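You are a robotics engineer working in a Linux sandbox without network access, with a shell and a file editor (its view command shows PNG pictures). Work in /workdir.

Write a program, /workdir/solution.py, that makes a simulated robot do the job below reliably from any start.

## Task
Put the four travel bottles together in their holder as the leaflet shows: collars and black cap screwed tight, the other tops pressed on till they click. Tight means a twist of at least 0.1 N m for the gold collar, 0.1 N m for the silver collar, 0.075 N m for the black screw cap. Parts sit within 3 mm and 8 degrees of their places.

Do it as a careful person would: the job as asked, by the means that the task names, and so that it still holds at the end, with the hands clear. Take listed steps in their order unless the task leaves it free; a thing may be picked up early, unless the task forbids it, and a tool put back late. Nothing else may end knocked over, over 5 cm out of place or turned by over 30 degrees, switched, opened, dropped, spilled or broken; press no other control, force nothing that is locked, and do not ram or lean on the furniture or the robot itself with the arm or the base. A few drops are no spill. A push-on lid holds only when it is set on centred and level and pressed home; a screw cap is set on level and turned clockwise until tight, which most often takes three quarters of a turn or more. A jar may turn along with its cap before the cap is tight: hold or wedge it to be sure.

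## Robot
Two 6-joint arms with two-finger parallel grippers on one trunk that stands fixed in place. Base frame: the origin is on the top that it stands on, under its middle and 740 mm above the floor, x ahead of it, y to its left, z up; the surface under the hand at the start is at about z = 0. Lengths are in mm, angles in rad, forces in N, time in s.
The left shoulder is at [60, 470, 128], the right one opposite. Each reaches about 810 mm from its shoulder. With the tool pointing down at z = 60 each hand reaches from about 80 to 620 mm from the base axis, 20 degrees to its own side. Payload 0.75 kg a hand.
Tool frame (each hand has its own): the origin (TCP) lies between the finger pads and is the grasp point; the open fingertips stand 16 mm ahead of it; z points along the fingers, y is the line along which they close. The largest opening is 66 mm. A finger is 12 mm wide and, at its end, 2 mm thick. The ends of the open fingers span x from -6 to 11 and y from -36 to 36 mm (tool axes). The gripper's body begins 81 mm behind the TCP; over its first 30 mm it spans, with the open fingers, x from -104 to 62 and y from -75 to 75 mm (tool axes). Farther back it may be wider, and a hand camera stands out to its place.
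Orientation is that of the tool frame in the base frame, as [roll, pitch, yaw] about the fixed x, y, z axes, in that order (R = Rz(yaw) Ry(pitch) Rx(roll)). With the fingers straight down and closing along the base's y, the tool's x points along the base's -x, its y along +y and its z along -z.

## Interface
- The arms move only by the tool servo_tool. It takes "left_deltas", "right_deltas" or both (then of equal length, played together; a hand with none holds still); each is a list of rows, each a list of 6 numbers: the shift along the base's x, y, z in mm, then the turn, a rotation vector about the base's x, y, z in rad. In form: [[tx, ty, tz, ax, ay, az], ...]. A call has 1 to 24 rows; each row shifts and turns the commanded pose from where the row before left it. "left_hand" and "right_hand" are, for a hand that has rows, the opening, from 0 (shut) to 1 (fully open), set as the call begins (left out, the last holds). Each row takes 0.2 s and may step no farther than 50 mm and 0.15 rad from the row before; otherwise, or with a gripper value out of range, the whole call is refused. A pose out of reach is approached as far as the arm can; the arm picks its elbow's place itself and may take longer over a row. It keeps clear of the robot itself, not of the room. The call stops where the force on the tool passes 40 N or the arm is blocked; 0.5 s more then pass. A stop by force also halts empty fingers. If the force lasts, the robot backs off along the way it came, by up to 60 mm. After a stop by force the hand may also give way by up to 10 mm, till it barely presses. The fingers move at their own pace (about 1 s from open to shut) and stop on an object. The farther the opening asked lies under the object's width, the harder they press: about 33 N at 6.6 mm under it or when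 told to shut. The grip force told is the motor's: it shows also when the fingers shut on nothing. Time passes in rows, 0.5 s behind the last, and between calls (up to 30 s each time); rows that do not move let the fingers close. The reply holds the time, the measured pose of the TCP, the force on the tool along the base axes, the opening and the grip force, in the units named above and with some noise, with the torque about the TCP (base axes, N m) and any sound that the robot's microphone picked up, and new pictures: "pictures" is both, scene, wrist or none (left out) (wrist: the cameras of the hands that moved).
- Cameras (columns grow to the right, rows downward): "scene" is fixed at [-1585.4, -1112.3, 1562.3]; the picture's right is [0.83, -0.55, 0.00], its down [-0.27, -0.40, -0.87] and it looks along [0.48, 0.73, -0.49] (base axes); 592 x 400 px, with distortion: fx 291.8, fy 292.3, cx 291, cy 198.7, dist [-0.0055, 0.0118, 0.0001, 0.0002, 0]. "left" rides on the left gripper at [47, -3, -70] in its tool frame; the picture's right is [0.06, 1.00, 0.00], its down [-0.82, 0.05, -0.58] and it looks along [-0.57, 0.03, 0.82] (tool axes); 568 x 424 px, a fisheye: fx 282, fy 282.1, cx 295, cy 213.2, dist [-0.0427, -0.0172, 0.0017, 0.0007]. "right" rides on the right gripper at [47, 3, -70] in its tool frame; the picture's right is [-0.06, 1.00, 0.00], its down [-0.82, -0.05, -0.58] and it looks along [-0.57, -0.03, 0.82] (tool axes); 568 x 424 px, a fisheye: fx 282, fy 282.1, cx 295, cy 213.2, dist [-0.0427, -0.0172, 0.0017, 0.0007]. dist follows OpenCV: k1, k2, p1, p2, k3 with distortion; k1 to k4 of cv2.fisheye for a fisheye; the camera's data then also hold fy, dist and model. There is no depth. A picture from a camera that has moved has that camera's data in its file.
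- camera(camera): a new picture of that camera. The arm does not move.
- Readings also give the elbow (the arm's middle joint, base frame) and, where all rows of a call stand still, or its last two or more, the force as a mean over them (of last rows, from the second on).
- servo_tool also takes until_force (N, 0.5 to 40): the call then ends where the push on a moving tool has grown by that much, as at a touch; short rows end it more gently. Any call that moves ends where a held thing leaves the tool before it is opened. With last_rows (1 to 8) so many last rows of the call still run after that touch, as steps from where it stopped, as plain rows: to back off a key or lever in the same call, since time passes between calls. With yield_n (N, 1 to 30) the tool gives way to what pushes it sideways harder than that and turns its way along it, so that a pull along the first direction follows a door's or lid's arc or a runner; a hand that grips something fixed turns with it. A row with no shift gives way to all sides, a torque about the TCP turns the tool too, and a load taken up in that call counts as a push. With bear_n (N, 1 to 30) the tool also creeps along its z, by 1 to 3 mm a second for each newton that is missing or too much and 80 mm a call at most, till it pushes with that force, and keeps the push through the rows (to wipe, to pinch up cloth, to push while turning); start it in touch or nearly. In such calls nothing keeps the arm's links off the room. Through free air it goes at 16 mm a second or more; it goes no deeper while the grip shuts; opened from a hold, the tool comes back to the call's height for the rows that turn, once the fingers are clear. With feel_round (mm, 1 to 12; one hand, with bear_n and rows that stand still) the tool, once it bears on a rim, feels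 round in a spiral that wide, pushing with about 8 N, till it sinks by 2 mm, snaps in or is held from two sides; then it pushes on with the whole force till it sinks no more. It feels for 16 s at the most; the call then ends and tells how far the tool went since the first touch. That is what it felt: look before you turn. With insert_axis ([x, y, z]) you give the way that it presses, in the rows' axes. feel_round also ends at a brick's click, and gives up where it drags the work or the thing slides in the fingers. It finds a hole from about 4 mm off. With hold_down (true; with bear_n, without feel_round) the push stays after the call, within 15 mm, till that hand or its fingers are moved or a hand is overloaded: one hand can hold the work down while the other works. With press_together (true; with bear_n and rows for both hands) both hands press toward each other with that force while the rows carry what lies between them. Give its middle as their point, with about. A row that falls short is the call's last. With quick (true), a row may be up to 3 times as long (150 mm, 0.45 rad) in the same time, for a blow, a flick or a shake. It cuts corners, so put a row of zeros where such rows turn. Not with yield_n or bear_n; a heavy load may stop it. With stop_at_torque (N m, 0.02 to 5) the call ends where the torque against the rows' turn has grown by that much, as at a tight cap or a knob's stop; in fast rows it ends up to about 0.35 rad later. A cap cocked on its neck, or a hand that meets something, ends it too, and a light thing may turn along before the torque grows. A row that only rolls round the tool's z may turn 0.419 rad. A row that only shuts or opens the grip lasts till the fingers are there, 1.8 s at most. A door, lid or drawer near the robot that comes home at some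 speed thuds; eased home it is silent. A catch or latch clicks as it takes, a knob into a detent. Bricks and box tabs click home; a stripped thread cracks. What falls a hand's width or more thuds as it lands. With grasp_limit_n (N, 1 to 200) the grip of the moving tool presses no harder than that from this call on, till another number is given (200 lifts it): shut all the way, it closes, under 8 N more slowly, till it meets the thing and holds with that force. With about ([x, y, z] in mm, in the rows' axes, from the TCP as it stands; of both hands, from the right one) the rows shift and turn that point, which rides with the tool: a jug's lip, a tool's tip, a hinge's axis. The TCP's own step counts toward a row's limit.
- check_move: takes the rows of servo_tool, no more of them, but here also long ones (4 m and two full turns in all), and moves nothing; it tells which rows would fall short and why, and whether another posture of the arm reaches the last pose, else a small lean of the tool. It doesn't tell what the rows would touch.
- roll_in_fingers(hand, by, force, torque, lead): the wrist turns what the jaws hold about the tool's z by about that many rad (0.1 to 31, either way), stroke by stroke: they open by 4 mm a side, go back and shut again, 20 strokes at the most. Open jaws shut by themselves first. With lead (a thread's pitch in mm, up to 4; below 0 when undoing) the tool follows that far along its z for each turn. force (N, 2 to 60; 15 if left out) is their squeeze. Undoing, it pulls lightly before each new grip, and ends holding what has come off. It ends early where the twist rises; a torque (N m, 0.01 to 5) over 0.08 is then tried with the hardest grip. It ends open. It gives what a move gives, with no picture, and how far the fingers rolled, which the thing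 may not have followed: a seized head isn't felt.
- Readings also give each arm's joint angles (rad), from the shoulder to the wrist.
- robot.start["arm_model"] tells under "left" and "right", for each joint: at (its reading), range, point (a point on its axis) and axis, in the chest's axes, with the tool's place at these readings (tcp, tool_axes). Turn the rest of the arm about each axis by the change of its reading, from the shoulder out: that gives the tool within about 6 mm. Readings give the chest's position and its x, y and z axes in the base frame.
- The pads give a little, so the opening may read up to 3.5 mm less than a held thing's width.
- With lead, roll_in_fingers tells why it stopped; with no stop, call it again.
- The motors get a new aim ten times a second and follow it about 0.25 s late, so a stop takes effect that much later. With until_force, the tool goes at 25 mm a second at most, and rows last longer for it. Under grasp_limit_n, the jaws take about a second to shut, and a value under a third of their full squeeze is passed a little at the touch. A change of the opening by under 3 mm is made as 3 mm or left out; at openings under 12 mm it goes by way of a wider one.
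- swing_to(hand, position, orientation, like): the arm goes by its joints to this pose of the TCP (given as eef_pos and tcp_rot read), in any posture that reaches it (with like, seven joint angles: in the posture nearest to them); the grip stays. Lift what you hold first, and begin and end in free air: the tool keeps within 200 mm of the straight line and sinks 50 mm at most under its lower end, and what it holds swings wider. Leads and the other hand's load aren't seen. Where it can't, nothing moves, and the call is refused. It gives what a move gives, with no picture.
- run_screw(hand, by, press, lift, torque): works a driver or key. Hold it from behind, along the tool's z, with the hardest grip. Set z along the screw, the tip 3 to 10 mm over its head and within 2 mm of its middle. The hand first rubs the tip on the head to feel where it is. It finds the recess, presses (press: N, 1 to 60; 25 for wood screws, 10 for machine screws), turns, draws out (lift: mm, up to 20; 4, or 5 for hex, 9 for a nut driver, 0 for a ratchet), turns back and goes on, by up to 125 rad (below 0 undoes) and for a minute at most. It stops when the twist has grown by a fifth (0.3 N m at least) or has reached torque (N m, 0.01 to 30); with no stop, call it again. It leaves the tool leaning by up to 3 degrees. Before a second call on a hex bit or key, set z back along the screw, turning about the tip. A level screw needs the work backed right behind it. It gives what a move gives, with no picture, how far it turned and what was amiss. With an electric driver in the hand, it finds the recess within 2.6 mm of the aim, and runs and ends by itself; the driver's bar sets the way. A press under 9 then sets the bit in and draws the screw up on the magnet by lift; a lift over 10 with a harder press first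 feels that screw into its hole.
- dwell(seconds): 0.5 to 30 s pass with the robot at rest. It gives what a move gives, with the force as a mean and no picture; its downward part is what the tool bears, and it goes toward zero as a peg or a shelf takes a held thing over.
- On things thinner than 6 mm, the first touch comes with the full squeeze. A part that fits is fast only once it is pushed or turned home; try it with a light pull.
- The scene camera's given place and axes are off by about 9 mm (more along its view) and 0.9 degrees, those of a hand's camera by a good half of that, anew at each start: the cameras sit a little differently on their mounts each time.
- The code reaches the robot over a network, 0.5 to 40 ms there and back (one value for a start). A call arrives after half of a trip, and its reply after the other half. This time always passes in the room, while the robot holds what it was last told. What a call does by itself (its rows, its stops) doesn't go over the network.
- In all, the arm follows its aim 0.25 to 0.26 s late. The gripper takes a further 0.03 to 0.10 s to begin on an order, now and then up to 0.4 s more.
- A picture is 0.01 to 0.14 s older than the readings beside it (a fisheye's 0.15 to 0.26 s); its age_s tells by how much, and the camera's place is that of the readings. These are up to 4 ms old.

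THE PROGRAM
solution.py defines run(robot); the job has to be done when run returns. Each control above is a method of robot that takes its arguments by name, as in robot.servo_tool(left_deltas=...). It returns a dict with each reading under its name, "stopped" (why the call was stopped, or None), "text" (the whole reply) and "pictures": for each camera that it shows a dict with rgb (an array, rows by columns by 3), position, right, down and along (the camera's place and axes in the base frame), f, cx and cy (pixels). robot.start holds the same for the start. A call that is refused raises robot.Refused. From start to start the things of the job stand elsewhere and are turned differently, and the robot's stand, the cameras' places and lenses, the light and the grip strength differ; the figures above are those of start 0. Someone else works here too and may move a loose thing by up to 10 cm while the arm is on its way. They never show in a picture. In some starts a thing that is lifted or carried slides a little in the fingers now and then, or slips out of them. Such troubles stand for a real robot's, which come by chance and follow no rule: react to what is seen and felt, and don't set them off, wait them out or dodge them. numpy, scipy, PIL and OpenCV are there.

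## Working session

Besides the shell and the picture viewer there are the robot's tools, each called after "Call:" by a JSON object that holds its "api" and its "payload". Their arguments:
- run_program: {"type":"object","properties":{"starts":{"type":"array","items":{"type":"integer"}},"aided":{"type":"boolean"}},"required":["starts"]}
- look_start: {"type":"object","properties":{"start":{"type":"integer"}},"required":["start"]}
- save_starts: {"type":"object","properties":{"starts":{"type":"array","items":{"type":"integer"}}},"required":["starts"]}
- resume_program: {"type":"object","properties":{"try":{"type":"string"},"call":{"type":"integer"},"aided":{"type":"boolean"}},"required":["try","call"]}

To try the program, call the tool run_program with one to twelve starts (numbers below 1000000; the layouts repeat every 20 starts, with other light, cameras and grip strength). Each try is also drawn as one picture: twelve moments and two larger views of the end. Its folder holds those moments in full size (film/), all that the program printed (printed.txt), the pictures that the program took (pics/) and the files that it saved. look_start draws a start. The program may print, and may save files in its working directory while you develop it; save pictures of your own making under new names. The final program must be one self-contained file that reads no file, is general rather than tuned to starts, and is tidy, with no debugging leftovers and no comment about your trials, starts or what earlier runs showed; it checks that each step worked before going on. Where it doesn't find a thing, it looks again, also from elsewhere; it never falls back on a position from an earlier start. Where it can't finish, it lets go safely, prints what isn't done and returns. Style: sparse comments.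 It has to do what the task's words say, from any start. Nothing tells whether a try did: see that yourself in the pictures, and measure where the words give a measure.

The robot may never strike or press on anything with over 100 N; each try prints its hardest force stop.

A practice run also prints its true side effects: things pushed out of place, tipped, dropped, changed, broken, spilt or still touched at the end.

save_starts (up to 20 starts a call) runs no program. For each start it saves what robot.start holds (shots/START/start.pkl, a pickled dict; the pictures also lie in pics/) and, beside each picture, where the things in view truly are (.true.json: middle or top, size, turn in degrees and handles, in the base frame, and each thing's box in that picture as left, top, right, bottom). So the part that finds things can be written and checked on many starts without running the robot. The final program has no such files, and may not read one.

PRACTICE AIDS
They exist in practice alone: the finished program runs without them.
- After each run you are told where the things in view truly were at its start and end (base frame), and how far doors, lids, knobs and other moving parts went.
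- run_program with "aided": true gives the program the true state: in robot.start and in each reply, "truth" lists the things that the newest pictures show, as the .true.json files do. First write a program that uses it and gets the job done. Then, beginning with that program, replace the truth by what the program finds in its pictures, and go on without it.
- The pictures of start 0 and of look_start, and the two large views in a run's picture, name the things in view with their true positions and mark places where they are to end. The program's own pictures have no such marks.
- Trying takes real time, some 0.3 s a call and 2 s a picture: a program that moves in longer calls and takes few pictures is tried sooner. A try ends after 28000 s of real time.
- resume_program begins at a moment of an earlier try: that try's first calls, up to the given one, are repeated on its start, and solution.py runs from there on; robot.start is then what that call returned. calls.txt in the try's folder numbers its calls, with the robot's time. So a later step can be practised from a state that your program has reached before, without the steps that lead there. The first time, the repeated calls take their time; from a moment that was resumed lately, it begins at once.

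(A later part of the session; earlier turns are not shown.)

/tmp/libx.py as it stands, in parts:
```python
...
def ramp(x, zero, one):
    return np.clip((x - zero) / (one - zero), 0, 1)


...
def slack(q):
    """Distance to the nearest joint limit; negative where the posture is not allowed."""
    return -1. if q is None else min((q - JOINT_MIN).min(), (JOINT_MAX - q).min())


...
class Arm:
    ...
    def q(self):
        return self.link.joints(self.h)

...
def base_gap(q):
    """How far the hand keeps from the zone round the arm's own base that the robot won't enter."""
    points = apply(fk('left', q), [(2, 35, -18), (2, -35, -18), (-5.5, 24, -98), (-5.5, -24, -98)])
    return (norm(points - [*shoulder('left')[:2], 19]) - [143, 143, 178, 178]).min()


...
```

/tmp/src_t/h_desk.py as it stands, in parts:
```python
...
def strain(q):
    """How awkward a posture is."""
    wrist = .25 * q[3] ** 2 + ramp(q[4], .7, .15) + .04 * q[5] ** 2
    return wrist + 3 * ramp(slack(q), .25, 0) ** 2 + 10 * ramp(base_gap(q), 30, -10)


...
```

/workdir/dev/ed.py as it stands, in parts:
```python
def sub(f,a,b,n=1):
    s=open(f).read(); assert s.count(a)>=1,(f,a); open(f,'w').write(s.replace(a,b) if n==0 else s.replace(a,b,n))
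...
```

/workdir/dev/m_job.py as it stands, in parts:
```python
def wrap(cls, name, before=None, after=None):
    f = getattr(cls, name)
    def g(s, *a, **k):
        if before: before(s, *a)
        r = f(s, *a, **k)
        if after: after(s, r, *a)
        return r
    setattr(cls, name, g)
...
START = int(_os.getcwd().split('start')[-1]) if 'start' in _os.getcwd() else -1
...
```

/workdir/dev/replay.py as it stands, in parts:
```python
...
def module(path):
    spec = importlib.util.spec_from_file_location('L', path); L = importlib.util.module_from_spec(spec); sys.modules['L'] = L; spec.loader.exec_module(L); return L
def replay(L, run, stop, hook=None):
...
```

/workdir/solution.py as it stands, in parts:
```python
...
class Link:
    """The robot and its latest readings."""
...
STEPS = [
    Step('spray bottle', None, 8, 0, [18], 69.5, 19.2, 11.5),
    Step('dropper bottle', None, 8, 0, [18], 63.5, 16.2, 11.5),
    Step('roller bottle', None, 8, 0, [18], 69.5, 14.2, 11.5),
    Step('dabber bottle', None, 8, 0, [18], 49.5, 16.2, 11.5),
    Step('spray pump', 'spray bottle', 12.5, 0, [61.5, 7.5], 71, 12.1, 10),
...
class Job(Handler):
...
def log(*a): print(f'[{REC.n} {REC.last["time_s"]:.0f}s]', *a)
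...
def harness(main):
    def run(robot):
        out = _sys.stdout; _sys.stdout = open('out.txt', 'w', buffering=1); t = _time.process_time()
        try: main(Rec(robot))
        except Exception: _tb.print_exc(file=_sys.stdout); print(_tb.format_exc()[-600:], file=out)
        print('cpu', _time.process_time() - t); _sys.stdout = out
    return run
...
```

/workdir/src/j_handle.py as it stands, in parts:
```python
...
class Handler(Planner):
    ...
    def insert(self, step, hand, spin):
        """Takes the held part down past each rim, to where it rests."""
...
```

```bash
cd /workdir && python - <<'E'
import sys; sys.path.insert(0,'dev')
from ed import *
sub('src/h_desk.py','''    return wrist + 3 * ramp(slack(q), .25, 0) ** 2 + 10 * ramp(base_gap(q), 30, -10)''','''    return wrist + ramp(q[2], .75, .45) + 3 * ramp(slack(q), .25, 0) ** 2 + 10 * ramp(base_gap(q), 30, -10)''')
E
cat dev/m_head.py; cat build.py; cat dev/verdict.py
```

```text
def wrap(cls, name, before=None, after=None):
    f = getattr(cls, name)
    def g(s, *a, **k):
        if before: before(s, *a)
        r = f(s, *a, **k)
        if after: after(s, r, *a)
        return r
    setattr(cls, name, g)
wrap(Sight, 'find', before=lambda s, p, *a: setattr(p, 'score', 0.))
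wrap(Sight, 'try_poses', after=lambda s, r, p, *a: setattr(p, 'score', max(getattr(p, 'score', 0), r[0])))
def key(step, g): return [k for k, v in step.grips.items() if v is g][0]
def est(d, p):
    T = d.scene.placed(p)[0]; return '[%.0f %.0f z%.0f tilt%.0f]' % (*apply(T, p.shape.centre)[:2], T[2, 3], np.degrees(np.arccos(np.clip(T[2, 2], -1, 1))))
def a_observe(d, r, view, *focus):
    note(d.scene, view, ','.join(p.name for p in focus))
    if focus and not all(r): log('    unseen', [p.name for p, k in zip(focus, r) if not k], [tr(p.name) for p, k in zip(focus, r) if not k])
    for p in focus:
        if p.hand:
            w = p.T[:3, 3] + d.grip.at * p.T[:3, 2] - (d.grip.T[:3, 3] + d.grip.at * d.grip.T[:3, 2]); a = np.degrees(norm(cross(p.T[:3, 2], d.grip.T[:3, 2])))
            t = REC.truth.get(p.name); T = d.scene.placed(p)[0]; e = np.degrees(np.arccos(np.clip(T[2, 2], -1, 1)))
            if norm(w) > 2.5 or a > 4 or t and abs(e - t['tilt']) > 3.5: log('    in hand off', w.round(1), '%.0fdeg' % a, est(d, p), tr(p.name))
def a_peck(d, r, step, hand, goal, gate, ahead, across):
    m = hand.miss(goal(0), PAD)
    if not r: log('   peck', gate, (ahead, across), 'z %.1f' % -m[2], ft(hand), tr(step.name), tr(step.bottle))
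def a_leave(d, r, step, hand):
    p = d.parts[step.name]; log('  left', 'FAST' if p.fast else '', apply(inv(d.target(step)), p.T[:3, 3]).round(1), tr(step.name), tr(step.bottle))
def a_stroke(d, r, step, hand):
    tw = d.parts[step.name].twists; log('  stroke', r, len(tw), '%.1frad' % d.parts[step.name].turned, 'med %.2f' % np.median(tw), 'max %.2f' % max(tw[:-2] or [0]), np.array(tw[-5:]), ft(hand))
wrap(Job, 'observe', after=a_observe); wrap(Job, 'peck', after=a_peck); wrap(Job, 'leave', after=a_leave); wrap(Job, 'stroke', after=a_stroke)
wrap(Job, 'take', before=lambda d, st, h, g, sp: log(st.name, 'take', h, key(st, g), est(d, d.parts[st.name]), tr(st.name)))
wrap(Job, 'set_down', after=lambda d, r, p, hand, T: log('  set down', est(d, p), tr(p.name)))
wrap(Job, 'press', after=lambda d, r, hand, *a: log('  press', r, ft(hand)))
wrap(Job, 'recover', before=lambda d, t: log('TROUBLE', repr(t), ft(d.hands[d.active])))
wrap(Job, 'seek', after=lambda d, r, p, *a: log('  found' if r else '  NOT found', p.name, '%.2f' % p.score, r and est(d, p), tr(p.name)))
def a_again(d, r):
    log('restock', ['%s %s' % (n, tr(n)) for n, p in d.parts.items() if p.T is None or n in REC.truth and norm(p.middle - REC.truth[n]['centre']) > 16], est(d, d.parts[d.due.name]) if d.parts[d.due.name].T is not None else None, '%.2f' % d.parts[d.due.name].score, tr(d.due.name))
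wrap(Job, 'take_stock_again', after=a_again)
wrap(Sight, 'is_there', after=lambda s, r, p, *a: r or log('  STALE', p.name, p.middle.round(), tr(p.name)))
wrap(Job, 'check_end', before=lambda d, p: log('  end?', p.T[:2, 2]), after=lambda d, r, p: log('  end:', p.T[:2, 2]))
wrap(Job, 'click', before=lambda d, st: log(st.name, 'click', est(d, d.parts[st.name]), tr(st.name)))
wrap(Job, 'straighten', before=lambda d, st: log(st.name, 'straighten', est(d, d.base(st)), tr(st.bottle)))
_fit = Scene.fit
def fit(s, view, image, body, noise=0.):
    r = _fit(s, view, image, body, noise)
    if _sys._getframe(1).f_code.co_name == 'press_or_lift': log('   along? %.2f %d' % (r.quality, r.count), tr(body.name))
    return r
Scene.fit = fit
wrap(Job, 'tug', after=lambda d, r, st: log(st.name, 'tug', d.parts[st.name].fast, tr(st.name), tr(st.bottle)))
def a_stock(d, r):
    log('stock', d.sight.holder.T[:2, 3].round(), d.sight.leaflet.T is not None, ' '.join('%.0f' % (100 * p.score) for p in d.parts.values()))
    for n, p in d.parts.items():
        if p.T is None or n in REC.truth and norm(p.middle - REC.truth[n]['centre']) > 20: log('BAD STOCK', n, tr(n))
wrap(Job, 'take_stock', after=a_stock)
wrap(Job, 'carry_out', after=lambda d, r, st: st is STEPS[-1] and log('ALL DONE'))
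_co = Job.carry_out
def co(d, st):
    try: return _co(d, st)
    except Exception: log('FAILED', st.name); _tb.print_exc(file=_sys.stdout); raise
Job.carry_out = co
import os as _os
START = int(_os.getcwd().split('start')[-1]) if 'start' in _os.getcwd() else -1
MODE = {256: '', 260: 'miss', 261: 'miss', 263: 'deaf', 264: 'flip', 265: 'drop', 267: 'drop'}.get(START, '')
STEPS[:] = [s for s in STEPS if s.name in ('spray bottle', 'dropper bottle', 'spray pump', 'gold collar', 'spray head', 'blue cap')]
DONE = []
_peck = Job.peck
def peck(d, step, hand, goal, gate, ahead, across):
    if step.shallow and not DONE and MODE in ('miss', 'drop'):
        DONE.append(1); log('INJECT', MODE); ahead, across = {260: (4, 0), 261: (0, 5), 265: (0, 0), 267: (0, 0)}[START]
        if MODE == 'drop':
            hand.move(shifted(goal(gate + 10), np.array([0, -24, 0.]))); hand.move(shifted(goal(gate - 15), np.array([0, -30, 0.])), free=False); hand.grip(22); hand.rise(30); hand.grip(0, 5); d.check_hold(hand)
    return _peck(d, step, hand, goal, gate, ahead, across)
Job.peck = peck
_call = Link.call
def call(s, c, **k):
    r = _call(s, c, **k)
    if MODE == 'deaf' and DONE == ['deaf']: s.heard = ''
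    return r
Link.call = call
def before(d, st):
    p = d.parts[st.name]
    if st.shallow and MODE == 'flip': p.T = p.flipped; p.strayed = True; log('INJECT flip')
    if MODE == 'deaf': DONE[:] = ['deaf'] * st.shallow
wrap(Job, 'carry_out', before=before)
run = harness(run)
import sys, glob
src = '\n\n'.join(open(f).read() for f in sorted(glob.glob('/workdir/src/*.py')))
open('/workdir/dev/lib.py', 'w').write(src)
if len(sys.argv) > 1:
    src += '\n\n' + open('/workdir/dev/harness.py').read() + '\n\n' + open(sys.argv[1]).read()
open('/workdir/solution.py', 'w').write(src)
"""verdict.py PATTERN: last true pose of each part against its place"""
import sys, glob, os, pickle, re, numpy as np
Z={'spray bottle':8,'dropper bottle':8,'roller bottle':8,'dabber bottle':8,'spray pump':20.5,'pipette':18.5,'roller ball':74,'glass stopper':20,'gold collar':73,'silver collar':67,'black screw cap':72,'spray head':99,'red bulb':81,'blue cap':75}
B={'spray pump':0,'pipette':1,'roller ball':2,'glass stopper':3,'gold collar':0,'silver collar':1,'black screw cap':2,'spray head':0,'red bulb':1,'blue cap':0}; N=list(Z)
for d in sorted(glob.glob('/workdir/runs/'+sys.argv[1]+'*')):
    f=open(d+'/calls.pkl','rb'); T={}; E={}; snaps=0; other=[]
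    while True:
        try: r=pickle.load(f)[2]
        except EOFError: break
        now={t['name']:t for t in r.get('truth') or []}; T.update(now)
        for l in r.get('text','').splitlines():
            if l.startswith('heard'):
                snaps+='snap' in l
                if 'snap' not in l: other.append(l[7:30])
        for n,t in now.items():
            if n in Z: E[n]=(round(float(np.hypot(*np.subtract(t['centre'],T[N[B[n]]]['centre'])[:2])),1) if n in B and N[B[n]] in T else 0, t['foot_top_z'][0]-Z[n], t['tilt'])
    out=open(d+'/out.txt').read()
    print(os.path.basename(d),'DONE' if 'ALL DONE' in out else 'FAIL','snaps',snaps,'worst',np.abs(list(E.values())).max(0),{n:e for n,e in E.items() if e[0]>2 or abs(e[1])>1.6 or e[2]>3},re.findall(r'stroke True \d+ ([\d.]+)rad',out),other,re.findall(r'TROUBLE (\w+\([^)]*\))',out))
```

```bash
cd /workdir && sed '$d' dev/m_job.py > dev/m_head.py && cat >> dev/m_head.py <<'E'
MODE = {301: 'deaf', 302: 'miss', 303: 'miss', 304: 'deaf', 305: 'miss', 306: 'deafcap'}.get(START, '')
STEPS[:] = [s for s in STEPS if s.name in ('spray bottle', 'dropper bottle', 'spray pump', 'gold collar', 'spray head', 'blue cap')]
DONE = []
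_peck = Job.peck
def peck(d, step, hand, goal, gate, ahead, across):
    if step.shallow and not DONE and MODE == 'miss':
        DONE.append(1); log('INJECT', MODE); ahead, across = {302: (2.2, 0), 303: (-2.2, 0), 305: (2.8, 0)}[START]
    return _peck(d, step, hand, goal, gate, ahead, across)
Job.peck = peck
_call = Link.call
def call(s, c, **k):
    r = _call(s, c, **k)
    if DONE == ['deaf']: s.heard = ''
    return r
Link.call = call
def before(d, st):
    if MODE == 'deaf': DONE[:] = ['deaf'] * st.shallow
    if MODE == 'deafcap': DONE[:] = ['deaf'] * (st.name == 'blue cap')
wrap(Job, 'carry_out', before=before)
run = harness(run)
E
python build.py dev/m_head.py && cp -r src /tmp/src_053 && cd /tmp/w/start260 && timeout 500 python -c "
import sys; sys.path.insert(0,'/workdir/dev'); from replay import *; replay(module('/workdir/solution.py'),'038_start260',45)"; cat out.txt | tail -5
```

```text
[26 76s] stock [288. -76.] True 95 93 91 94 92 70 94 92 91 94 87 89 92 88
[26 76s] spray bottle take left 15 [424 -11 z-0 tilt0] (425 -16 z0 yaw166 tilt0)
diverged at 27
[42 112s]   left  [-0.2 -0.8 -0. ] (290 9 z8 yaw180 tilt0) None
[42 112s] dropper bottle take right 0 [233 16 z-0 tilt0] (235 13 z0 yaw124 tilt0)
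```

Call:
{"api": "run_program", "payload": {"starts": [301,302,303,304,305,306], "aided": true}}

```text
start 301: the program ran to its end; ended at 554 s after 298 calls; force stops 0; side effects: none; picture: runs/053_start301/film.png
truly, at the start (base frame, mm): spray bottle middle [237.0, 236.0, 37.0], turned 9.0 degrees; dropper bottle middle [324.0, 422.0, 34.0], turned 172.0 degrees; roller bottle middle [450.0, 288.0, 37.0], turned -4.0 degrees; dabber bottle middle [144.0, -2.0, 27.0], turned 150.0 degrees; spray pump middle [350.0, -153.0, 51.0], turned -90.0 degrees; pipette middle [350.0, -198.0, 49.0], turned -90.0 degrees; gold collar middle [129.0, 94.0, 7.0], turned -98.0 degrees; blue cap middle [359.0, 56.0, 17.0], turned -77.0 degrees; silver collar middle [436.0, -53.0, 7.0], turned -11.0 degrees; red bulb middle [295.0, 356.0, 9.0], turned 115.0 degrees; roller ball middle [259.0, -166.0, 7.0], turned 84.0 degrees; black screw cap middle [125.0, -336.0, 11.0], turned -167.0 degrees; glass stopper middle [350.0, -288.0, 64.0], turned -90.0 degrees; bottle leaflet middle [603.0, -15.0, 133.0], turned -89.0 degrees; perfume box middle [670.0, -340.0, 63.0], turned -89.0 degrees
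truly, at the end (base frame, mm): spray bottle middle [290.0, 159.0, 45.0], turned 0.0 degrees; dropper bottle middle [291.0, 95.0, 42.0], turned 90.0 degrees; roller bottle middle [450.0, 288.0, 37.0], turned -4.0 degrees; dabber bottle middle [144.0, -2.0, 27.0], turned 150.0 degrees; pipette middle [350.0, -198.0, 49.0], turned -90.0 degrees; blue cap middle [290.0, 159.0, 98.0], turned -169.0 degrees; silver collar middle [436.0, -53.0, 7.0], turned -11.0 degrees; red bulb middle [295.0, 356.0, 9.0], turned 115.0 degrees; roller ball middle [259.0, -166.0, 7.0], turned 84.0 degrees; black screw cap middle [125.0, -336.0, 11.0], turned -167.0 degrees

start 302: the program ran to its end; ended at 519 s after 265 calls; force stops 0; side effects: none; picture: runs/053_start302/film.png
truly, at the start (base frame, mm): spray bottle middle [124.0, 193.0, 37.0], turned 160.0 degrees; dropper bottle middle [123.0, -6.0, 34.0], turned 22.0 degrees; roller bottle middle [375.0, 295.0, 37.0], turned 6.0 degrees; dabber bottle middle [279.0, 296.0, 27.0], turned 120.0 degrees; spray pump middle [300.0, -203.0, 51.0], turned -90.0 degrees; pipette middle [300.0, -248.0, 49.0], turned -90.0 degrees; gold collar middle [227.0, -419.0, 7.0], turned 127.0 degrees; spray head middle [265.0, -333.0, 7.0], turned -33.0 degrees; blue cap middle [176.0, -305.0, 17.0], turned -57.0 degrees; silver collar middle [373.0, 25.0, 7.0], turned 80.0 degrees; red bulb middle [368.0, 104.0, 9.0], turned -15.0 degrees; roller ball middle [173.0, -77.0, 7.0], turned -85.0 degrees; black screw cap middle [403.0, -162.0, 11.0], turned -134.0 degrees; glass stopper middle [300.0, -338.0, 64.0], turned -90.0 degrees; bottle leaflet middle [540.0, 95.0, 133.0], turned -93.0 degrees; perfume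 box middle [620.0, -390.0, 63.0], turned -89.0 degrees
truly, at the end (base frame, mm): spray bottle middle [241.0, 109.0, 45.0], turned 180.0 degrees; dropper bottle middle [239.0, 45.0, 42.0], turned 0.0 degrees; roller bottle middle [375.0, 295.0, 37.0], turned 6.0 degrees; dabber bottle middle [279.0, 296.0, 27.0], turned 120.0 degrees; pipette middle [300.0, -248.0, 49.0], turned -90.0 degrees; blue cap middle [241.0, 109.0, 98.0], turned -43.0 degrees; silver collar middle [373.0, 25.0, 7.0], turned 80.0 degrees; red bulb middle [368.0, 104.0, 9.0], turned -15.0 degrees; roller ball middle [173.0, -77.0, 7.0], turned -85.0 degrees; black screw cap middle [403.0, -162.0, 11.0], turned -134.0 degrees; glass stopper middle [300.0, -338.0, 64.0], turned -90.0 degrees; perfume box middle [620.0, -468.0, 63.0], turned -92.0 degrees; perfume box middle [620.0, -546.0, 55.0], turned -88.0 degrees; perfume box middle [620.0, -390.0, 63.0], turned -89.0 degrees

start 303: the program ran to its end; ended at 436 s after 236 calls; force stops 0; side effects: none; picture: runs/053_start303/film.png
truly, at the start (base frame, mm): spray bottle middle [343.0, 204.0, 37.0], turned 26.0 degrees; dropper bottle middle [235.0, -44.0, 34.0], turned -22.0 degrees; dabber bottle middle [97.0, 148.0, 27.0], turned 44.0 degrees; spray pump middle [350.0, -153.0, 51.0], turned -90.0 degrees; pipette middle [350.0, -198.0, 49.0], turned -90.0 degrees; gold collar middle [448.0, -223.0, 7.0], turned 179.0 degrees; spray head middle [439.0, -22.0, 7.0], turned 18.0 degrees; blue cap middle [240.0, -188.0, 17.0], turned 11.0 degrees; silver collar middle [378.0, 37.0, 7.0], turned 57.0 degrees; red bulb middle [442.0, 397.0, 9.0], turned -149.0 degrees; roller ball middle [414.0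, -235.0, 7.0], turned 40.0 degrees; black screw cap middle [382.0, 104.0, 11.0], turned 154.0 degrees; glass stopper middle [350.0, -288.0, 64.0], turned -90.0 degrees; bottle leaflet middle [587.0, 50.0, 133.0], turned -95.0 degrees
truly, at the end (base frame, mm): spray bottle middle [290.0, 159.0, 45.0], turned 0.0 degrees; dropper bottle middle [290.0, 95.0, 42.0], turned 0.0 degrees; roller bottle middle [508.0, 406.0, 37.0], turned 130.0 degrees; dabber bottle middle [97.0, 148.0, 27.0], turned 44.0 degrees; pipette middle [350.0, -198.0, 49.0], turned -90.0 degrees; blue cap middle [290.0, 159.0, 98.0], turned -70.0 degrees; silver collar middle [378.0, 37.0, 7.0], turned 57.0 degrees; red bulb middle [442.0, 397.0, 9.0], turned -149.0 degrees; black screw cap middle [382.0, 104.0, 11.0], turned 154.0 degrees

start 304: the program ran to its end; ended at 451 s after 245 calls; force stops 0; side effects: none; picture: runs/053_start304/film.png
truly, at the start (base frame, mm): spray bottle middle [427.0, 373.0, 37.0], turned 100.0 degrees; dropper bottle middle [392.0, 34.0, 34.0], turned 173.0 degrees; roller bottle middle [237.0, 369.0, 37.0], turned -156.0 degrees; dabber bottle middle [244.0, 248.0, 27.0], turned 168.0 degrees; spray pump middle [350.0, -153.0, 51.0], turned -90.0 degrees; pipette middle [350.0, -198.0, 49.0], turned -90.0 degrees; gold collar middle [169.0, 28.0, 7.0], turned 47.0 degrees; blue cap middle [450.0, -90.0, 17.0], turned -35.0 degrees; silver collar middle [340.0, -42.0, 7.0], turned 28.0 degrees; red bulb middle [409.0, 452.0, 9.0], turned -78.0 degrees; roller ball middle [217.0, -39.0, 7.0], turned 52.0 degrees; black screw cap middle [276.0, -333.0, 11.0], turned -73.0 degrees; glass stopper middle [350.0, -288.0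, 64.0], turned -90.0 degrees; bottle leaflet middle [599.0, 70.0, 133.0], turned -90.0 degrees
truly, at the end (base frame, mm): spray bottle middle [290.0, 160.0, 45.0], turned 90.0 degrees; dropper bottle middle [290.0, 95.0, 42.0], turned 180.0 degrees; roller bottle middle [237.0, 369.0, 37.0], turned -156.0 degrees; dabber bottle middle [244.0, 248.0, 27.0], turned 168.0 degrees; pipette middle [350.0, -198.0, 49.0], turned -90.0 degrees; gold collar middle [290.0, 160.0, 80.0], turned -123.0 degrees; blue cap middle [290.0, 160.0, 98.0], turned 16.0 degrees; silver collar middle [340.0, -42.0, 7.0], turned 28.0 degrees; red bulb middle [409.0, 452.0, 9.0], turned -78.0 degrees; roller ball middle [217.0, -39.0, 7.0], turned 52.0 degrees; black screw cap middle [276.0, -333.0, 11.0], turned -73.0 degrees; glass stopper middle [350.0, -288.0, 64.0], turned -90.0 degrees

start 305: the program ran to its end; ended at 885 s after 372 calls; force stops 0; side effects: none; picture: runs/053_start305/film.png
truly, at the start (base frame, mm): spray bottle middle [395.0, 60.0, 37.0], turned -126.0 degrees; dropper bottle middle [187.0, 201.0, 34.0], turned 22.0 degrees; roller bottle middle [149.0, 330.0, 37.0], turned 144.0 degrees; dabber bottle middle [193.0, 26.0, 27.0], turned -110.0 degrees; spray pump middle [350.0, -253.0, 51.0], turned -90.0 degrees; pipette middle [350.0, -298.0, 49.0], turned -90.0 degrees; gold collar middle [170.0, -27.0, 7.0], turned 89.0 degrees; spray head middle [177.0, -143.0, 7.0], turned -149.0 degrees; blue cap middle [369.0, -156.0, 17.0], turned 167.0 degrees; silver collar middle [306.0, 243.0, 7.0], turned -10.0 degrees; red bulb middle [247.0, 181.0, 9.0], turned -49.0 degrees; roller ball middle [247.0, -352.0, 7.0],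 turned -45.0 degrees; black screw cap middle [496.0, -345.0, 11.0], turned -32.0 degrees; glass stopper middle [350.0, -388.0, 64.0], turned -90.0 degrees; bottle leaflet middle [573.0, -69.0, 133.0], turned -87.0 degrees; perfume box middle [670.0, -440.0, 63.0], turned -89.0 degrees
truly, at the end (base frame, mm): spray bottle middle [277.0, 46.0, 50.0], turned -169.0 degrees; dropper bottle middle [291.0, -6.0, 42.0], turned 0.0 degrees; dabber bottle middle [193.0, 26.0, 27.0], turned -110.0 degrees; spray pump middle [272.0, 31.0, 58.0], turned -37.0 degrees; pipette middle [350.0, -298.0, 49.0], turned -90.0 degrees; gold collar middle [266.0, 17.0, 65.0], turned -32.0 degrees; spray head middle [293.0, 12.0, 69.0], turned 38.0 degrees; blue cap middle [369.0, -156.0, 17.0], turned 167.0 degrees; silver collar middle [306.0, 243.0, 7.0], turned -10.0 degrees; red bulb middle [247.0, 181.0, 9.0], turned -49.0 degrees; roller ball middle [247.0, -352.0, 7.0], turned -45.0 degrees; black screw cap middle [496.0, -345.0, 11.0], turned -32.0 degrees; glass stopper middle [350.0, -388.0, 64.0], turned -90.0 degrees

start 306: the program ran to its end; ended at 510 s after 259 calls; force stops 0; side effects: none; picture: runs/053_start306/film.png
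truly, at the start (base frame, mm): spray bottle middle [265.0, 157.0, 37.0], turned -113.0 degrees; dropper bottle middle [86.0, 183.0, 34.0], turned 123.0 degrees; roller bottle middle [304.0, -22.0, 37.0], turned 84.0 degrees; dabber bottle middle [301.0, 44.0, 27.0], turned -1.0 degrees; spray pump middle [300.0, -303.0, 51.0], turned -90.0 degrees; pipette middle [300.0, -348.0, 49.0], turned -90.0 degrees; gold collar middle [344.0, -226.0, 7.0], turned -143.0 degrees; spray head middle [292.0, -94.0, 7.0], turned -52.0 degrees; blue cap middle [167.0, -215.0, 17.0], turned 140.0 degrees; silver collar middle [311.0, 229.0, 7.0], turned 138.0 degrees; red bulb middle [355.0, -67.0, 9.0], turned -129.0 degrees; roller ball middle [174.0, -274.0, 7.0], turned 47.0 degrees; black screw cap middle [157.0, -10.0, 11.0], turned -95.0 degrees; glass stopper middle [300.0, -438.0, 64.0], turned -90.0 degrees; bottle leaflet middle [518.0, 14.0, 133.0], turned -86.0 degrees
truly, at the end (base frame, mm): spray bottle middle [240.0, 9.0, 45.0], turned -90.0 degrees; dropper bottle middle [239.0, -55.0, 42.0], turned 180.0 degrees; roller bottle middle [304.0, -22.0, 37.0], turned 84.0 degrees; dabber bottle middle [301.0, 44.0, 27.0], turned -1.0 degrees; spray pump middle [240.0, 10.0, 63.0], turned -61.0 degrees; pipette middle [300.0, -348.0, 49.0], turned -90.0 degrees; gold collar middle [240.0, 9.0, 80.0], turned 58.0 degrees; spray head middle [240.0, 10.0, 106.0], turned -157.0 degrees; blue cap middle [240.0, 9.0, 98.0], turned -28.0 degrees; red bulb middle [355.0, -67.0, 9.0], turned -129.0 degrees; roller ball middle [174.0, -274.0, 7.0], turned 47.0 degrees; black screw cap middle [157.0, -10.0, 11.0], turned -95.0 degrees; glass stopper middle [300.0, -438.0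, 64.0], turned -90.0 degrees; perfume box middle [620.0, -490.0, 63.0], turned -89.0 degrees; perfume box middle [620.0, -568.0, 63.0], turned -92.0 degrees
```

```bash
cd /workdir && for s in 301 302 303 305; do echo == $s; sed -n '/spray head take/,$p' runs/053_start$s/out.txt | cut -c1-170 | head -48; done; echo == 306;  sed -n '/blue cap take/,$p' runs/053_start306/out.txt | cut -c1-170 | tail -22
```

```text
== 301
[161 298s] spray head take right 0 [62 -132 z0 tilt0] (65 -132 z0 yaw-83 tilt0)
[175 331s]   set down [165 94 z0 tilt0] (164 96 z0 yaw-54 tilt0)
[175 331s] spray head take left 0 [165 94 z0 tilt0] (164 96 z0 yaw-54 tilt0)
[203 377s]   press False F[ 1 -4 31] M[ 0.12 -0.09 -0.02] op 13.0 33N
[205 379s]    along? 0.52 56 (290 160 z8 yaw-1 tilt0)
[205 379s]    along? 0.88 43 (290 160 z8 yaw-1 tilt0)
[205 379s]    along? 0.96 38 (290 160 z8 yaw-1 tilt0)
[207 384s]     in hand off [ 0.3 -0.1 -0.9] 1deg [165 95 z21 tilt0] (164 97 z21 yaw-54 tilt4)
[213 392s] TROUBLE Lost('not where it was') F[ 0  0 -5] M[-0.05 -0.04 -0.03] op 62.3 0N
[215 397s]   found spray head 0.79 [165 96 z-0 tilt0] (165 98 z0 yaw-54 tilt0)
[215 397s]   end? [-0. -0.  1.]
[216 401s]   end: [ 0. -0.  1.]
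[216 401s] spray head take left 0 [165 96 z0 tilt0] (165 98 z0 yaw-54 tilt0)
   TEXT 232 heard: snap
[234 429s]   press False F[ 1 -2 30] M[-0.08 -0.07  0.02] op 12.8 33N
[236 431s]    along? 0.75 58 (290 160 z20 yaw0 tilt0)
[236 431s]    along? 0.78 52 (290 160 z20 yaw0 tilt0)
[236 431s]    along? 0.76 49 (290 160 z20 yaw0 tilt0)
[241 438s]   left  [-0.4  0.3  3.7] (291 160 z99 yaw-40 tilt1) (291 160 z8 yaw0 tilt0)
[241 438s] spray head take left 0 [292 156 z102 tilt0] (291 160 z99 yaw-40 tilt1)
[249 453s]   press False F[ 0 -2 29] M[-0.06 -0.11  0.  ] op 13.0 33N
[251 455s]    along? 0.69 57 (290 160 z21 yaw0 tilt0)
[251 455s]    along? 0.67 58 (290 160 z21 yaw0 tilt0)
[251 455s]    along? 0.60 48 (290 160 z21 yaw0 tilt0)
[256 462s]   left FAST [ 0.4 -0.1  0.4] (291 159 z99 yaw-40 tilt1) (290 159 z8 yaw0 tilt0)
[256 462s] spray head tug True (291 159 z99 yaw-40 tilt1) (290 159 z8 yaw0 tilt0)
[256 462s]   end? [ 0.21 -0.98  0.  ]
[258 471s]   end: [-0.21  0.98  0.  ]
[258 471s] blue cap take left -90 [359 52 z16 tilt90] (359 56 z0 yaw-77 tilt90)
[267 495s]     in hand off [ 0.7 -0.   3.9] 2deg [165 95 z36 tilt92] (164 99 z14 yaw-180 tilt90)
[273 503s]   set down [165 95 z17 tilt90] (165 99 z-4 yaw-178 tilt90)
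[273 503s] blue cap take left 60 [165 95 z17 tilt90] (165 99 z-4 yaw-178 tilt90)
[281 525s]     in hand off [-1.6 -0.   3.3] 1deg [293 156 z132 tilt1] (291 160 z132 yaw-169 tilt0)
[282 526s]     in hand off [-1.6 -0.   3.4] 1deg [292 155 z117 tilt0] (290 159 z116 yaw-169 tilt1)
[284 529s]     in hand off [-1.6 -0.   3.5] 1deg [292 155 z91 tilt0] (290 159 z90 yaw-169 tilt1)
[286 532s]   press False F[-1  0  5] M[-0.03  0.11  0.03] op 32.8 32N
[289 536s]   left  [-0.1  0.1  0.8] (290 159 z77 yaw-169 tilt0) (290 159 z8 yaw0 tilt0)
[289 536s] blue cap click [293 156 z76 tilt1] (290 159 z77 yaw-169 tilt0)
[290 541s]     unseen blue cap (290 159 z77 yaw-169 tilt0)
[291 543s]     unseen blue cap (290 159 z77 yaw-169 tilt0)
   TEXT 295 heard: snap
[295 548s]   press True F[-2  1 19] M[-0.17  0.    0.15] op 6.7 1N
[297 551s]     unseen blue cap (290 159 z75 yaw-169 tilt0)
[297 551s]   left FAST [0. 0. 0.] (290 159 z75 yaw-169 tilt0) (290 159 z8 yaw0 tilt0)
[297 551s] ALL DONE
cpu 40.003239828999995
== 302
[179 358s] spray head take right 15 [259 -334 z-0 tilt0] (265 -333 z0 yaw-33 tilt0)
[197 396s]   set down [121 66 z0 tilt0] (126 66 z0 yaw133 tilt0)
[197 396s] spray head take left 0 [121 66 z0 tilt0] (126 66 z0 yaw133 tilt0)
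[208 424s] INJECT miss
   TEXT 227 heard: snap
[227 446s]   press True F[ 2 -7 24] M[ 0.12 -0.05  0.02] op 13.3 29N
[230 451s]   left FAST [0.  0.2 0. ] (240 111 z98 yaw-178 tilt4) (241 110 z8 yaw180 tilt0)
[230 451s]   end? [-0.54  0.84 -0.01]
[232 457s]   end: [-0.54  0.84 -0.01]
[232 457s] blue cap take right 52 [171 -306 z17 tilt90] (176 -305 z0 yaw-57 tilt90)
[251 492s]   press False F[1 2 3] M[ 0.1  -0.16 -0.1 ] op 32.9 29N
[254 496s]   left  [-0.1 -0.2  2. ] (241 109 z77 yaw-43 tilt0) (241 109 z8 yaw180 tilt0)
[254 496s] blue cap click [236 110 z77 tilt1] (241 109 z77 yaw-43 tilt0)
[256 505s]     unseen blue cap (241 109 z77 yaw-43 tilt0)
[257 507s]     unseen blue cap (241 109 z77 yaw-43 tilt0)
   TEXT 262 heard: snap
[262 513s]   press True F[ 0  0 23] M[-0.15 -0.01  0.05] op 5.5 0N
[264 516s]   left FAST [-0.4  1.  -0.5] (241 109 z75 yaw-43 tilt0) (241 109 z8 yaw180 tilt0)
[264 516s] ALL DONE
cpu 38.426791425
== 303
[164 309s] spray head take left 15 [435 -25 z-0 tilt0] (439 -22 z0 yaw18 tilt0)
[177 334s]   set down [165 5 z0 tilt0] (169 8 z0 yaw17 tilt0)
[177 334s] spray head take left 0 [165 5 z0 tilt0] (169 8 z0 yaw17 tilt0)
[188 351s] INJECT miss
   TEXT 203 heard: snap
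[203 369s]   press True F[ 3 -3 17] M[ 0.07 -0.02  0.12] op 13.3 32N
[206 373s]   left FAST [ 0.  -0.1  0.3] (290 160 z99 yaw31 tilt1) (290 160 z8 yaw1 tilt0)
[206 373s]   end? [-0.98 -0.19 -0.  ]
[208 380s]   end: [-0.98 -0.19 -0.  ]
[208 380s] blue cap take right 52 [236 -191 z17 tilt90] (240 -188 z0 yaw11 tilt90)
[224 413s]   press False F[3 8 2] M[ 0.02 -0.08 -0.1 ] op 32.6 32N
[227 417s]   left  [-0.  -0.1  1.5] (290 159 z77 yaw-70 tilt0) (291 159 z8 yaw0 tilt0)
[227 417s] blue cap click [287 156 z76 tilt0] (290 159 z77 yaw-70 tilt0)
[229 425s]     unseen blue cap (290 159 z77 yaw-70 tilt0)
[230 427s]     unseen blue cap (290 159 z77 yaw-70 tilt0)
   TEXT 233 heard: snap
[233 430s]   press True F[ 1 -1 14] M[0.03 0.01 0.04] op 5.8 0N
[235 433s]     unseen blue cap (290 159 z75 yaw-70 tilt0)
[235 433s]   left FAST [0. 0. 0.] (290 159 z75 yaw-70 tilt0) (290 159 z8 yaw0 tilt0)
[235 433s] ALL DONE
cpu 32.787061893
== 305
[165 305s] spray head take right 0 [182 -145 z0 tilt0] (177 -143 z0 yaw-149 tilt0)
[178 334s]   set down [134 -54 z0 tilt0] (129 -52 z0 yaw-135 tilt0)
[178 334s] spray head take left 0 [134 -54 z0 tilt0] (129 -52 z0 yaw-135 tilt0)
[185 357s] INJECT miss
[192 366s]   press False F[ 6 -9 20] M[0.12 0.02 0.07] op 12.9 31N
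[194 368s]    along? 0.80 51 (290 60 z17 yaw180 tilt1)
[194 368s]    along? 0.82 50 (290 60 z17 yaw180 tilt1)
[194 368s]    along? 0.85 46 (290 60 z17 yaw180 tilt1)
[196 373s]     unseen spray head (130 -54 z117 yaw-140 tilt57)
[196 373s]     in hand off [-0.3 -0.  -0.1] 0deg [135 -55 z116 tilt0] (130 -54 z117 yaw-140 tilt57)
[202 383s] TROUBLE Lost('not where it was') F[ 0 -3 -5] M[-0.12 -0.05  0.05] op 62.0 0N
[205 394s]   found spray head 0.84 [132 -61 z7 tilt90] (127 -58 z-2 yaw168 tilt90)
[205 394s]   end? [-0.2  -0.98  0.  ]
[206 400s]   end: [-0.2  -0.98  0.  ]
[206 400s] spray head take right -60 [132 -61 z7 tilt90] (127 -58 z-2 yaw168 tilt90)
[213 422s]     in hand off [ 2.  -0.1  3.1] 0deg [297 57 z130 tilt0] (292 58 z129 yaw119 tilt0)
[214 424s]     in hand off [ 2.1 -0.1  2.9] 0deg [295 57 z114 tilt1] (290 59 z111 yaw119 tilt1)
[218 428s]     in hand off [ 2.1 -0.1  2.8] 0deg [296 58 z109 tilt1] (291 60 z107 yaw119 tilt1)
[223 434s]   press False F[-3 -3  7] M[ 0.24  0.17 -0.04] op 12.9 31N
[226 438s]     unseen spray head (286 199 z-3 yaw-4 tilt90)
[227 443s]     unseen spray head (286 199 z-3 yaw-4 tilt90)
[227 443s] TROUBLE Lost('not where it was') F[ 8 19  3] M[-0.06  0.15 -0.14] op 65.9 0N
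[230 455s]   found spray head 0.85 [290 197 z7 tilt90] (286 199 z-3 yaw-4 tilt90)
[230 455s]   end? [-0.08 -1.    0.  ]
[232 464s]   end: [-0.08 -1.   -0.  ]
[232 464s] spray head take left -75 [290 197 z7 tilt90] (286 199 z-3 yaw-4 tilt90)
[243 496s]   press False F[ 0 -1  3] M[-0.08  0.03  0.  ] op 13.3 31N
[246 500s]     unseen spray head (401 51 z0 yaw79 tilt0)
[248 506s]     unseen spray head (401 51 z0 yaw79 tilt0)
[248 506s] TROUBLE Lost('not where it was') F[ 2 -1  4] M[0.1  0.12 0.08] op 65.5 0N
[250 511s]   found spray head 0.85 [407 49 z-0 tilt0] (401 51 z0 yaw79 tilt0)
[250 511s]   end? [-0.  0.  1.]
[251 519s]   end: [-0. -0.  1.]
[251 519s] spray head take left 0 [406 49 z-0 tilt0] (401 51 z0 yaw79 tilt0)
[263 543s]   set down [136 -56 z0 tilt0] (131 -53 z0 yaw49 tilt0)
[263 543s] spray head take right 0 [136 -56 z0 tilt0] (131 -53 z0 yaw49 tilt0)
[281 580s]   press False F[ 0 -1  3] M[ 0.15  0.03 -0.05] op 13.3 31N
[284 584s]     unseen spray head (410 66 z-2 yaw99 tilt90)
[285 588s]     unseen spray head (410 66 z-2 yaw99 tilt90)
[285 588s] TROUBLE Lost('not where it was') F[-1 -8 -1] M[-0.1   0.12  0.07] op 65.5 0N
[289 603s]   found spray head 0.83 [416 64 z7 tilt90] (410 66 z-2 yaw99 tilt90)
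[289 603s]   end? [1.   0.08 0.  ]
[291 617s]   end: [ 0.99  0.16 -0.  ]
[291 617s] spray head take left -75 [416 64 z7 tilt90] (410 66 z-2 yaw99 tilt90)
[304 654s]   press False F[-2  1  4] M[-0.04  0.13  0.03] op 12.9 31N
[307 658s]     unseen spray head (424 34 z-2 yaw149 tilt90)
[308 663s]     unseen spray head (424 34 z-2 yaw149 tilt90)
[308 663s] TROUBLE Lost('not where it was') F[ 1 -1  3] M[0.11 0.12 0.02] op 65.5 0N
== 306
   TEXT 221 heard: snap
[223 454s]   press False F[ 4 14 35] M[-0.23 -0.23 -0.03] op 5.8 0N
[225 457s]     unseen blue cap (240 9 z75 yaw-31 tilt0)
[226 459s]   left  [-0.  -0.   1.1] (240 9 z75 yaw-31 tilt0) (240 9 z8 yaw-90 tilt0)
[226 459s] blue cap take right 0 [239 8 z76 tilt0] (240 9 z75 yaw-31 tilt0)
[236 474s]   press False F[ 2  8 23] M[-0.04  0.17  0.05] op 32.2 28N
[238 476s]    along? 0.96 29 (239 10 z18 yaw-90 tilt1)
[238 476s]    along? 0.92 29 (239 10 z18 yaw-90 tilt1)
[238 476s]    along? 0.91 29 (239 10 z18 yaw-90 tilt1)
[243 482s]   left  [0.1 0.8 0. ] (241 10 z75 yaw-29 tilt0) (241 10 z8 yaw-90 tilt0)
[243 482s] blue cap tug False (241 10 z75 yaw-29 tilt0) (241 10 z8 yaw-90 tilt0)
[243 482s] blue cap take right 0 [239 9 z75 tilt1] (241 10 z75 yaw-29 tilt0)
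[244 487s]     unseen blue cap (241 10 z75 yaw-29 tilt0)
[245 488s]     unseen blue cap (241 10 z75 yaw-29 tilt0)
[251 497s]   press False F[ 0  4 25] M[ 0.11 -0.23  0.07] op 31.9 29N
[253 500s]    along? 0.95 55 (240 9 z19 yaw-90 tilt0)
[253 500s]    along? 0.97 45 (240 9 z19 yaw-90 tilt0)
[253 500s]    along? 0.95 26 (240 9 z19 yaw-90 tilt0)
[258 506s]   left FAST [-0.1 -0.   0.4] (240 9 z75 yaw-28 tilt0) (240 9 z8 yaw-90 tilt0)
[258 506s] blue cap tug True (240 9 z75 yaw-28 tilt0) (240 9 z8 yaw-90 tilt0)
[258 506s] ALL DONE
cpu 47.898710173000005
```

```bash
cd /workdir && python dev/tt.py 053_start301 178 206 'spray head,spray pump' all | cut -c1-220; cat dev/tt.py; sed -n '/^class Fit/,$p' src/c_view.py
```

```text
178 l [168.7 102.2  35.9] [-1  0  3] 31.9 (164 96 z0 y-54 t0) -
179 l [167.3 102.5  21.4] [ 0 -1  3] 31.9 (164 96 z0 y-54 t0) -
180 l [167.3 102.2  21.2] [ 0 -2  3] 12.8 (164 96 z0 y-54 t0) -
181 l [167.5 102.1  50.1] [ 0  0 -5] 12.8 (164 96 z29 y-54 t0) -
182 l [293.6 165.9 142.6] [0 0 4] 12.8 (292 160 z123 y-25 t1) (291 160 z20 y18 t0)
183 l [293.  165.3 129.1] [-1 -1  4] 12.8 (291 160 z109 y-24 t0) (291 160 z20 y18 t0)
184 l [292.7 164.1 125.2] [ 0 -1  6] 12.8 (291 158 z105 y-24 t0) (291 159 z20 y18 t1)
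185 l [292.2 164.9 126.5] [ 1 -1 -5] 12.8 (290 159 z107 y-24 t1) (291 160 z20 y18 t0)
186 l [292.3 164.7 127.4] [ 1  0 -5] 12.8 (290 159 z108 y-24 t1) (291 160 z20 y18 t0)
187 l [293.4 163.9 125.5] [0 1 8] 12.8 (291 158 z106 y-24 t0) (291 160 z20 y18 t0)
188 l [292.6 165.2 128. ] [ 1  0 -6] 12.8 (291 160 z108 y-24 t1) (290 161 z20 y17 t0)
189 l [293.4 164.5 125.5] [0 1 5] 12.8 (292 159 z106 y-24 t1) (290 161 z20 y17 t0)
190 l [293.4 164.9 129.1] [ 1 -2 -4] 12.8 (291 159 z109 y-24 t1) (290 161 z20 y17 t0)
191 l [292.1 165.1 124.8] [ 2 -2  6] 12.8 (290 159 z105 y-24 t1) (290 160 z20 y17 t1)
192 l [293.1 166.4 128.6] [ 1  0 -4] 12.8 (291 161 z109 y-24 t1) (290 161 z20 y17 t0)
193 l [292.1 165.6 128.6] [ 5 -6 -1] 12.8 (290 160 z109 y-24 t0) (290 161 z20 y17 t0)
194 l [292.6 165.5 124.8] [0 0 6] 12.8 (291 160 z105 y-24 t0) (290 160 z20 y15 t1)
195 l [292.2 166.4 127.4] [ 2 -1 -5] 12.8 (290 161 z108 y-24 t1) (290 161 z20 y15 t0)
196 l [292.  164.9 128.4] [ 3 -4 -2] 12.8 (290 159 z109 y-24 t1) (290 161 z20 y15 t0)
197 l [292.2 164.5 125.7] [ 2 -1  9] 12.8 (291 159 z106 y-24 t1) (290 161 z20 y15 t0)
198 l [292.2 164.5 125.6] [ 3 -3 11] 12.8 (291 159 z106 y-24 t1) (290 161 z20 y15 t0)
199 l [292.2 164.5 125.6] [ 3 -3 10] 12.8 (291 159 z106 y-24 t1) (290 161 z20 y15 t0)
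200 l [292.2 164.6 125.6] [-3  3 11] 12.8 (291 159 z106 y-24 t1) (290 161 z20 y15 t0)
201 l [292.2 164.6 125.6] [ 0 -1 20] 12.8 (291 159 z106 y-24 t0) (290 161 z20 y15 t0)
202 l [292.2 164.6 125.6] [ 0 -2 23] 12.8 (291 159 z106 y-24 t0) (290 161 z20 y15 t0)
203 l [292.6 164.1 124.8] [ 1 -4 31] 13.0 (291 158 z105 y-25 t2) (290 161 z20 y15 t0)
204 l [292.7 164.  124.4] [ 2 -1  1] 12.8 (291 158 z105 y-25 t4) (290 161 z20 y15 t0)
205 l [292.  164.9 137.9] [ 1  0 -5] 12.8 (290 159 z118 y-25 t4) (291 161 z20 y16 t0)
206 l [291.2 166.3 153.1] [ 0  0 -5] 12.8 (289 160 z134 y-25 t4) (291 161 z20 y16 t0)
"""tt.py run from to name,name: truth trace"""
import sys; sys.path.insert(0,'/workdir/dev')
from sheet import calls
import numpy as np
run,a,b=sys.argv[1],int(sys.argv[2]),int(sys.argv[3]); names=sys.argv[4].split(',')
last=None
for i,(n,k,r) in enumerate(calls(run)):
    if not a<=i<=b: continue
    T={t['name']:t for t in r.get('truth') or []}
    s=' '.join('(%g %g z%g y%g t%g)'%(*T[n]['centre'][:2],T[n]['foot_top_z'][0],T[n]['yaw'],T[n]['tilt']) if n in T else '-' for n in names)
    h='left' if 'left_deltas' in k else 'right'
    hd=[l for l in r.get('text','').splitlines() if l.startswith('heard')]
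    if (T and s!=last) or hd or len(sys.argv)>5: print(i,h[0],np.array(r.get(h+'_eef_pos',[])),np.round(r.get(h+'_ft_force',[])).astype(int),r.get(h+'_opening'),s if T else '',*hd)
    if T: last=s
class Fit:
    """A shape's pose in the camera frame, drawn onto the edges in the picture from a guess with covariance S.

    Besides the pose it allows for blur that widens the outline, and for a small shift and stretch of the picture.
    """

    def __init__(self, lens, image, shape, guess, S, others, held=False):
        self.quality, self.count, self.surprise, self.T = 0., 0, 0., guess
        prior = np.diag(np.r_[np.zeros(6), .35, .25, .25, .002] ** 2)
        prior[:6, :6] = S
        z, blur = np.zeros(10), None
        for _ in range(6):
            self.T, at = nudged(guess, z), np.r_[z[:6], np.zeros(4)]
            uv, normal, J, rows, inner = outline(lens, shape, self.T, others, held)
            if len(uv) < 12:
                return
            first = blur is None
            if first:
                blur = float(np.clip(np.sqrt(np.percentile((J @ S * J).sum(1), 90)), 1.6, 12))
            slop = np.hypot(.45, shape.edges[rows, 15] * norm(J[:, :3]))
            J = np.c_[J, ~inner, normal, ((uv - lens.c) * normal).sum(1)]
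            looks = shape.edges[rows, 14].astype(int)
            if held:
                looks[looks == LOOK_NAMES.index('white')] = LOOK_NAMES.index('silver')
            offset, weight, inside = probe(image, uv, normal, looks, inner, math.ceil(2.5 * blur + 2))
            if first:
                z[:6], pitch = likeliest(offset, weight, J[:, :6], S)
                blur = min(blur, 1.6 * pitch)
            for sigma in np.hypot(np.outer([1, .8, .6, .45], blur), slop):
                miss = (offset - (J @ (z - at))[:, None]) / sigma[:, None]
                w = weight / (1 + miss ** 2 / 6) ** 3.5
                total = w.sum(1)
                target = (w * offset).sum(1) / (total + 1e-9)
                trust = total / (total + .1) * min(1, 100 / len(uv)) / sigma ** 2
                A, b = (J.T * trust) @ J, J.T @ (trust * target)
                z = prior @ np.linalg.solve(np.eye(10) + A @ prior, b + A @ at)
            if blur <= .8 and abs(J[:, :6] @ (z - at)[:6]).max() < .7:
                break
            blur = max(.8, .45 * blur)
        gain = A[:6, 6:] @ np.linalg.inv(A[6:, 6:] + np.linalg.inv(prior[6:, 6:]))
        self.information, self.pull = A[:6, :6] - gain @ A[6:, :6], b[:6] - gain @ b[6:]
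        miss = (offset - (J @ (z - at))[:, None]) / np.hypot(slop, .9)[:, None]
        self.found = (ramp(weight, .03, .2) * np.exp(-.5 * miss ** 2)).max(1)
        self.rows, self.count = rows, len(rows)
        self.quality, self.filled = self.found.mean(), inside.mean()
        self.surprise = float(z[:6] @ np.linalg.solve(S + 1e-8 * np.eye(6), z[:6]))
```

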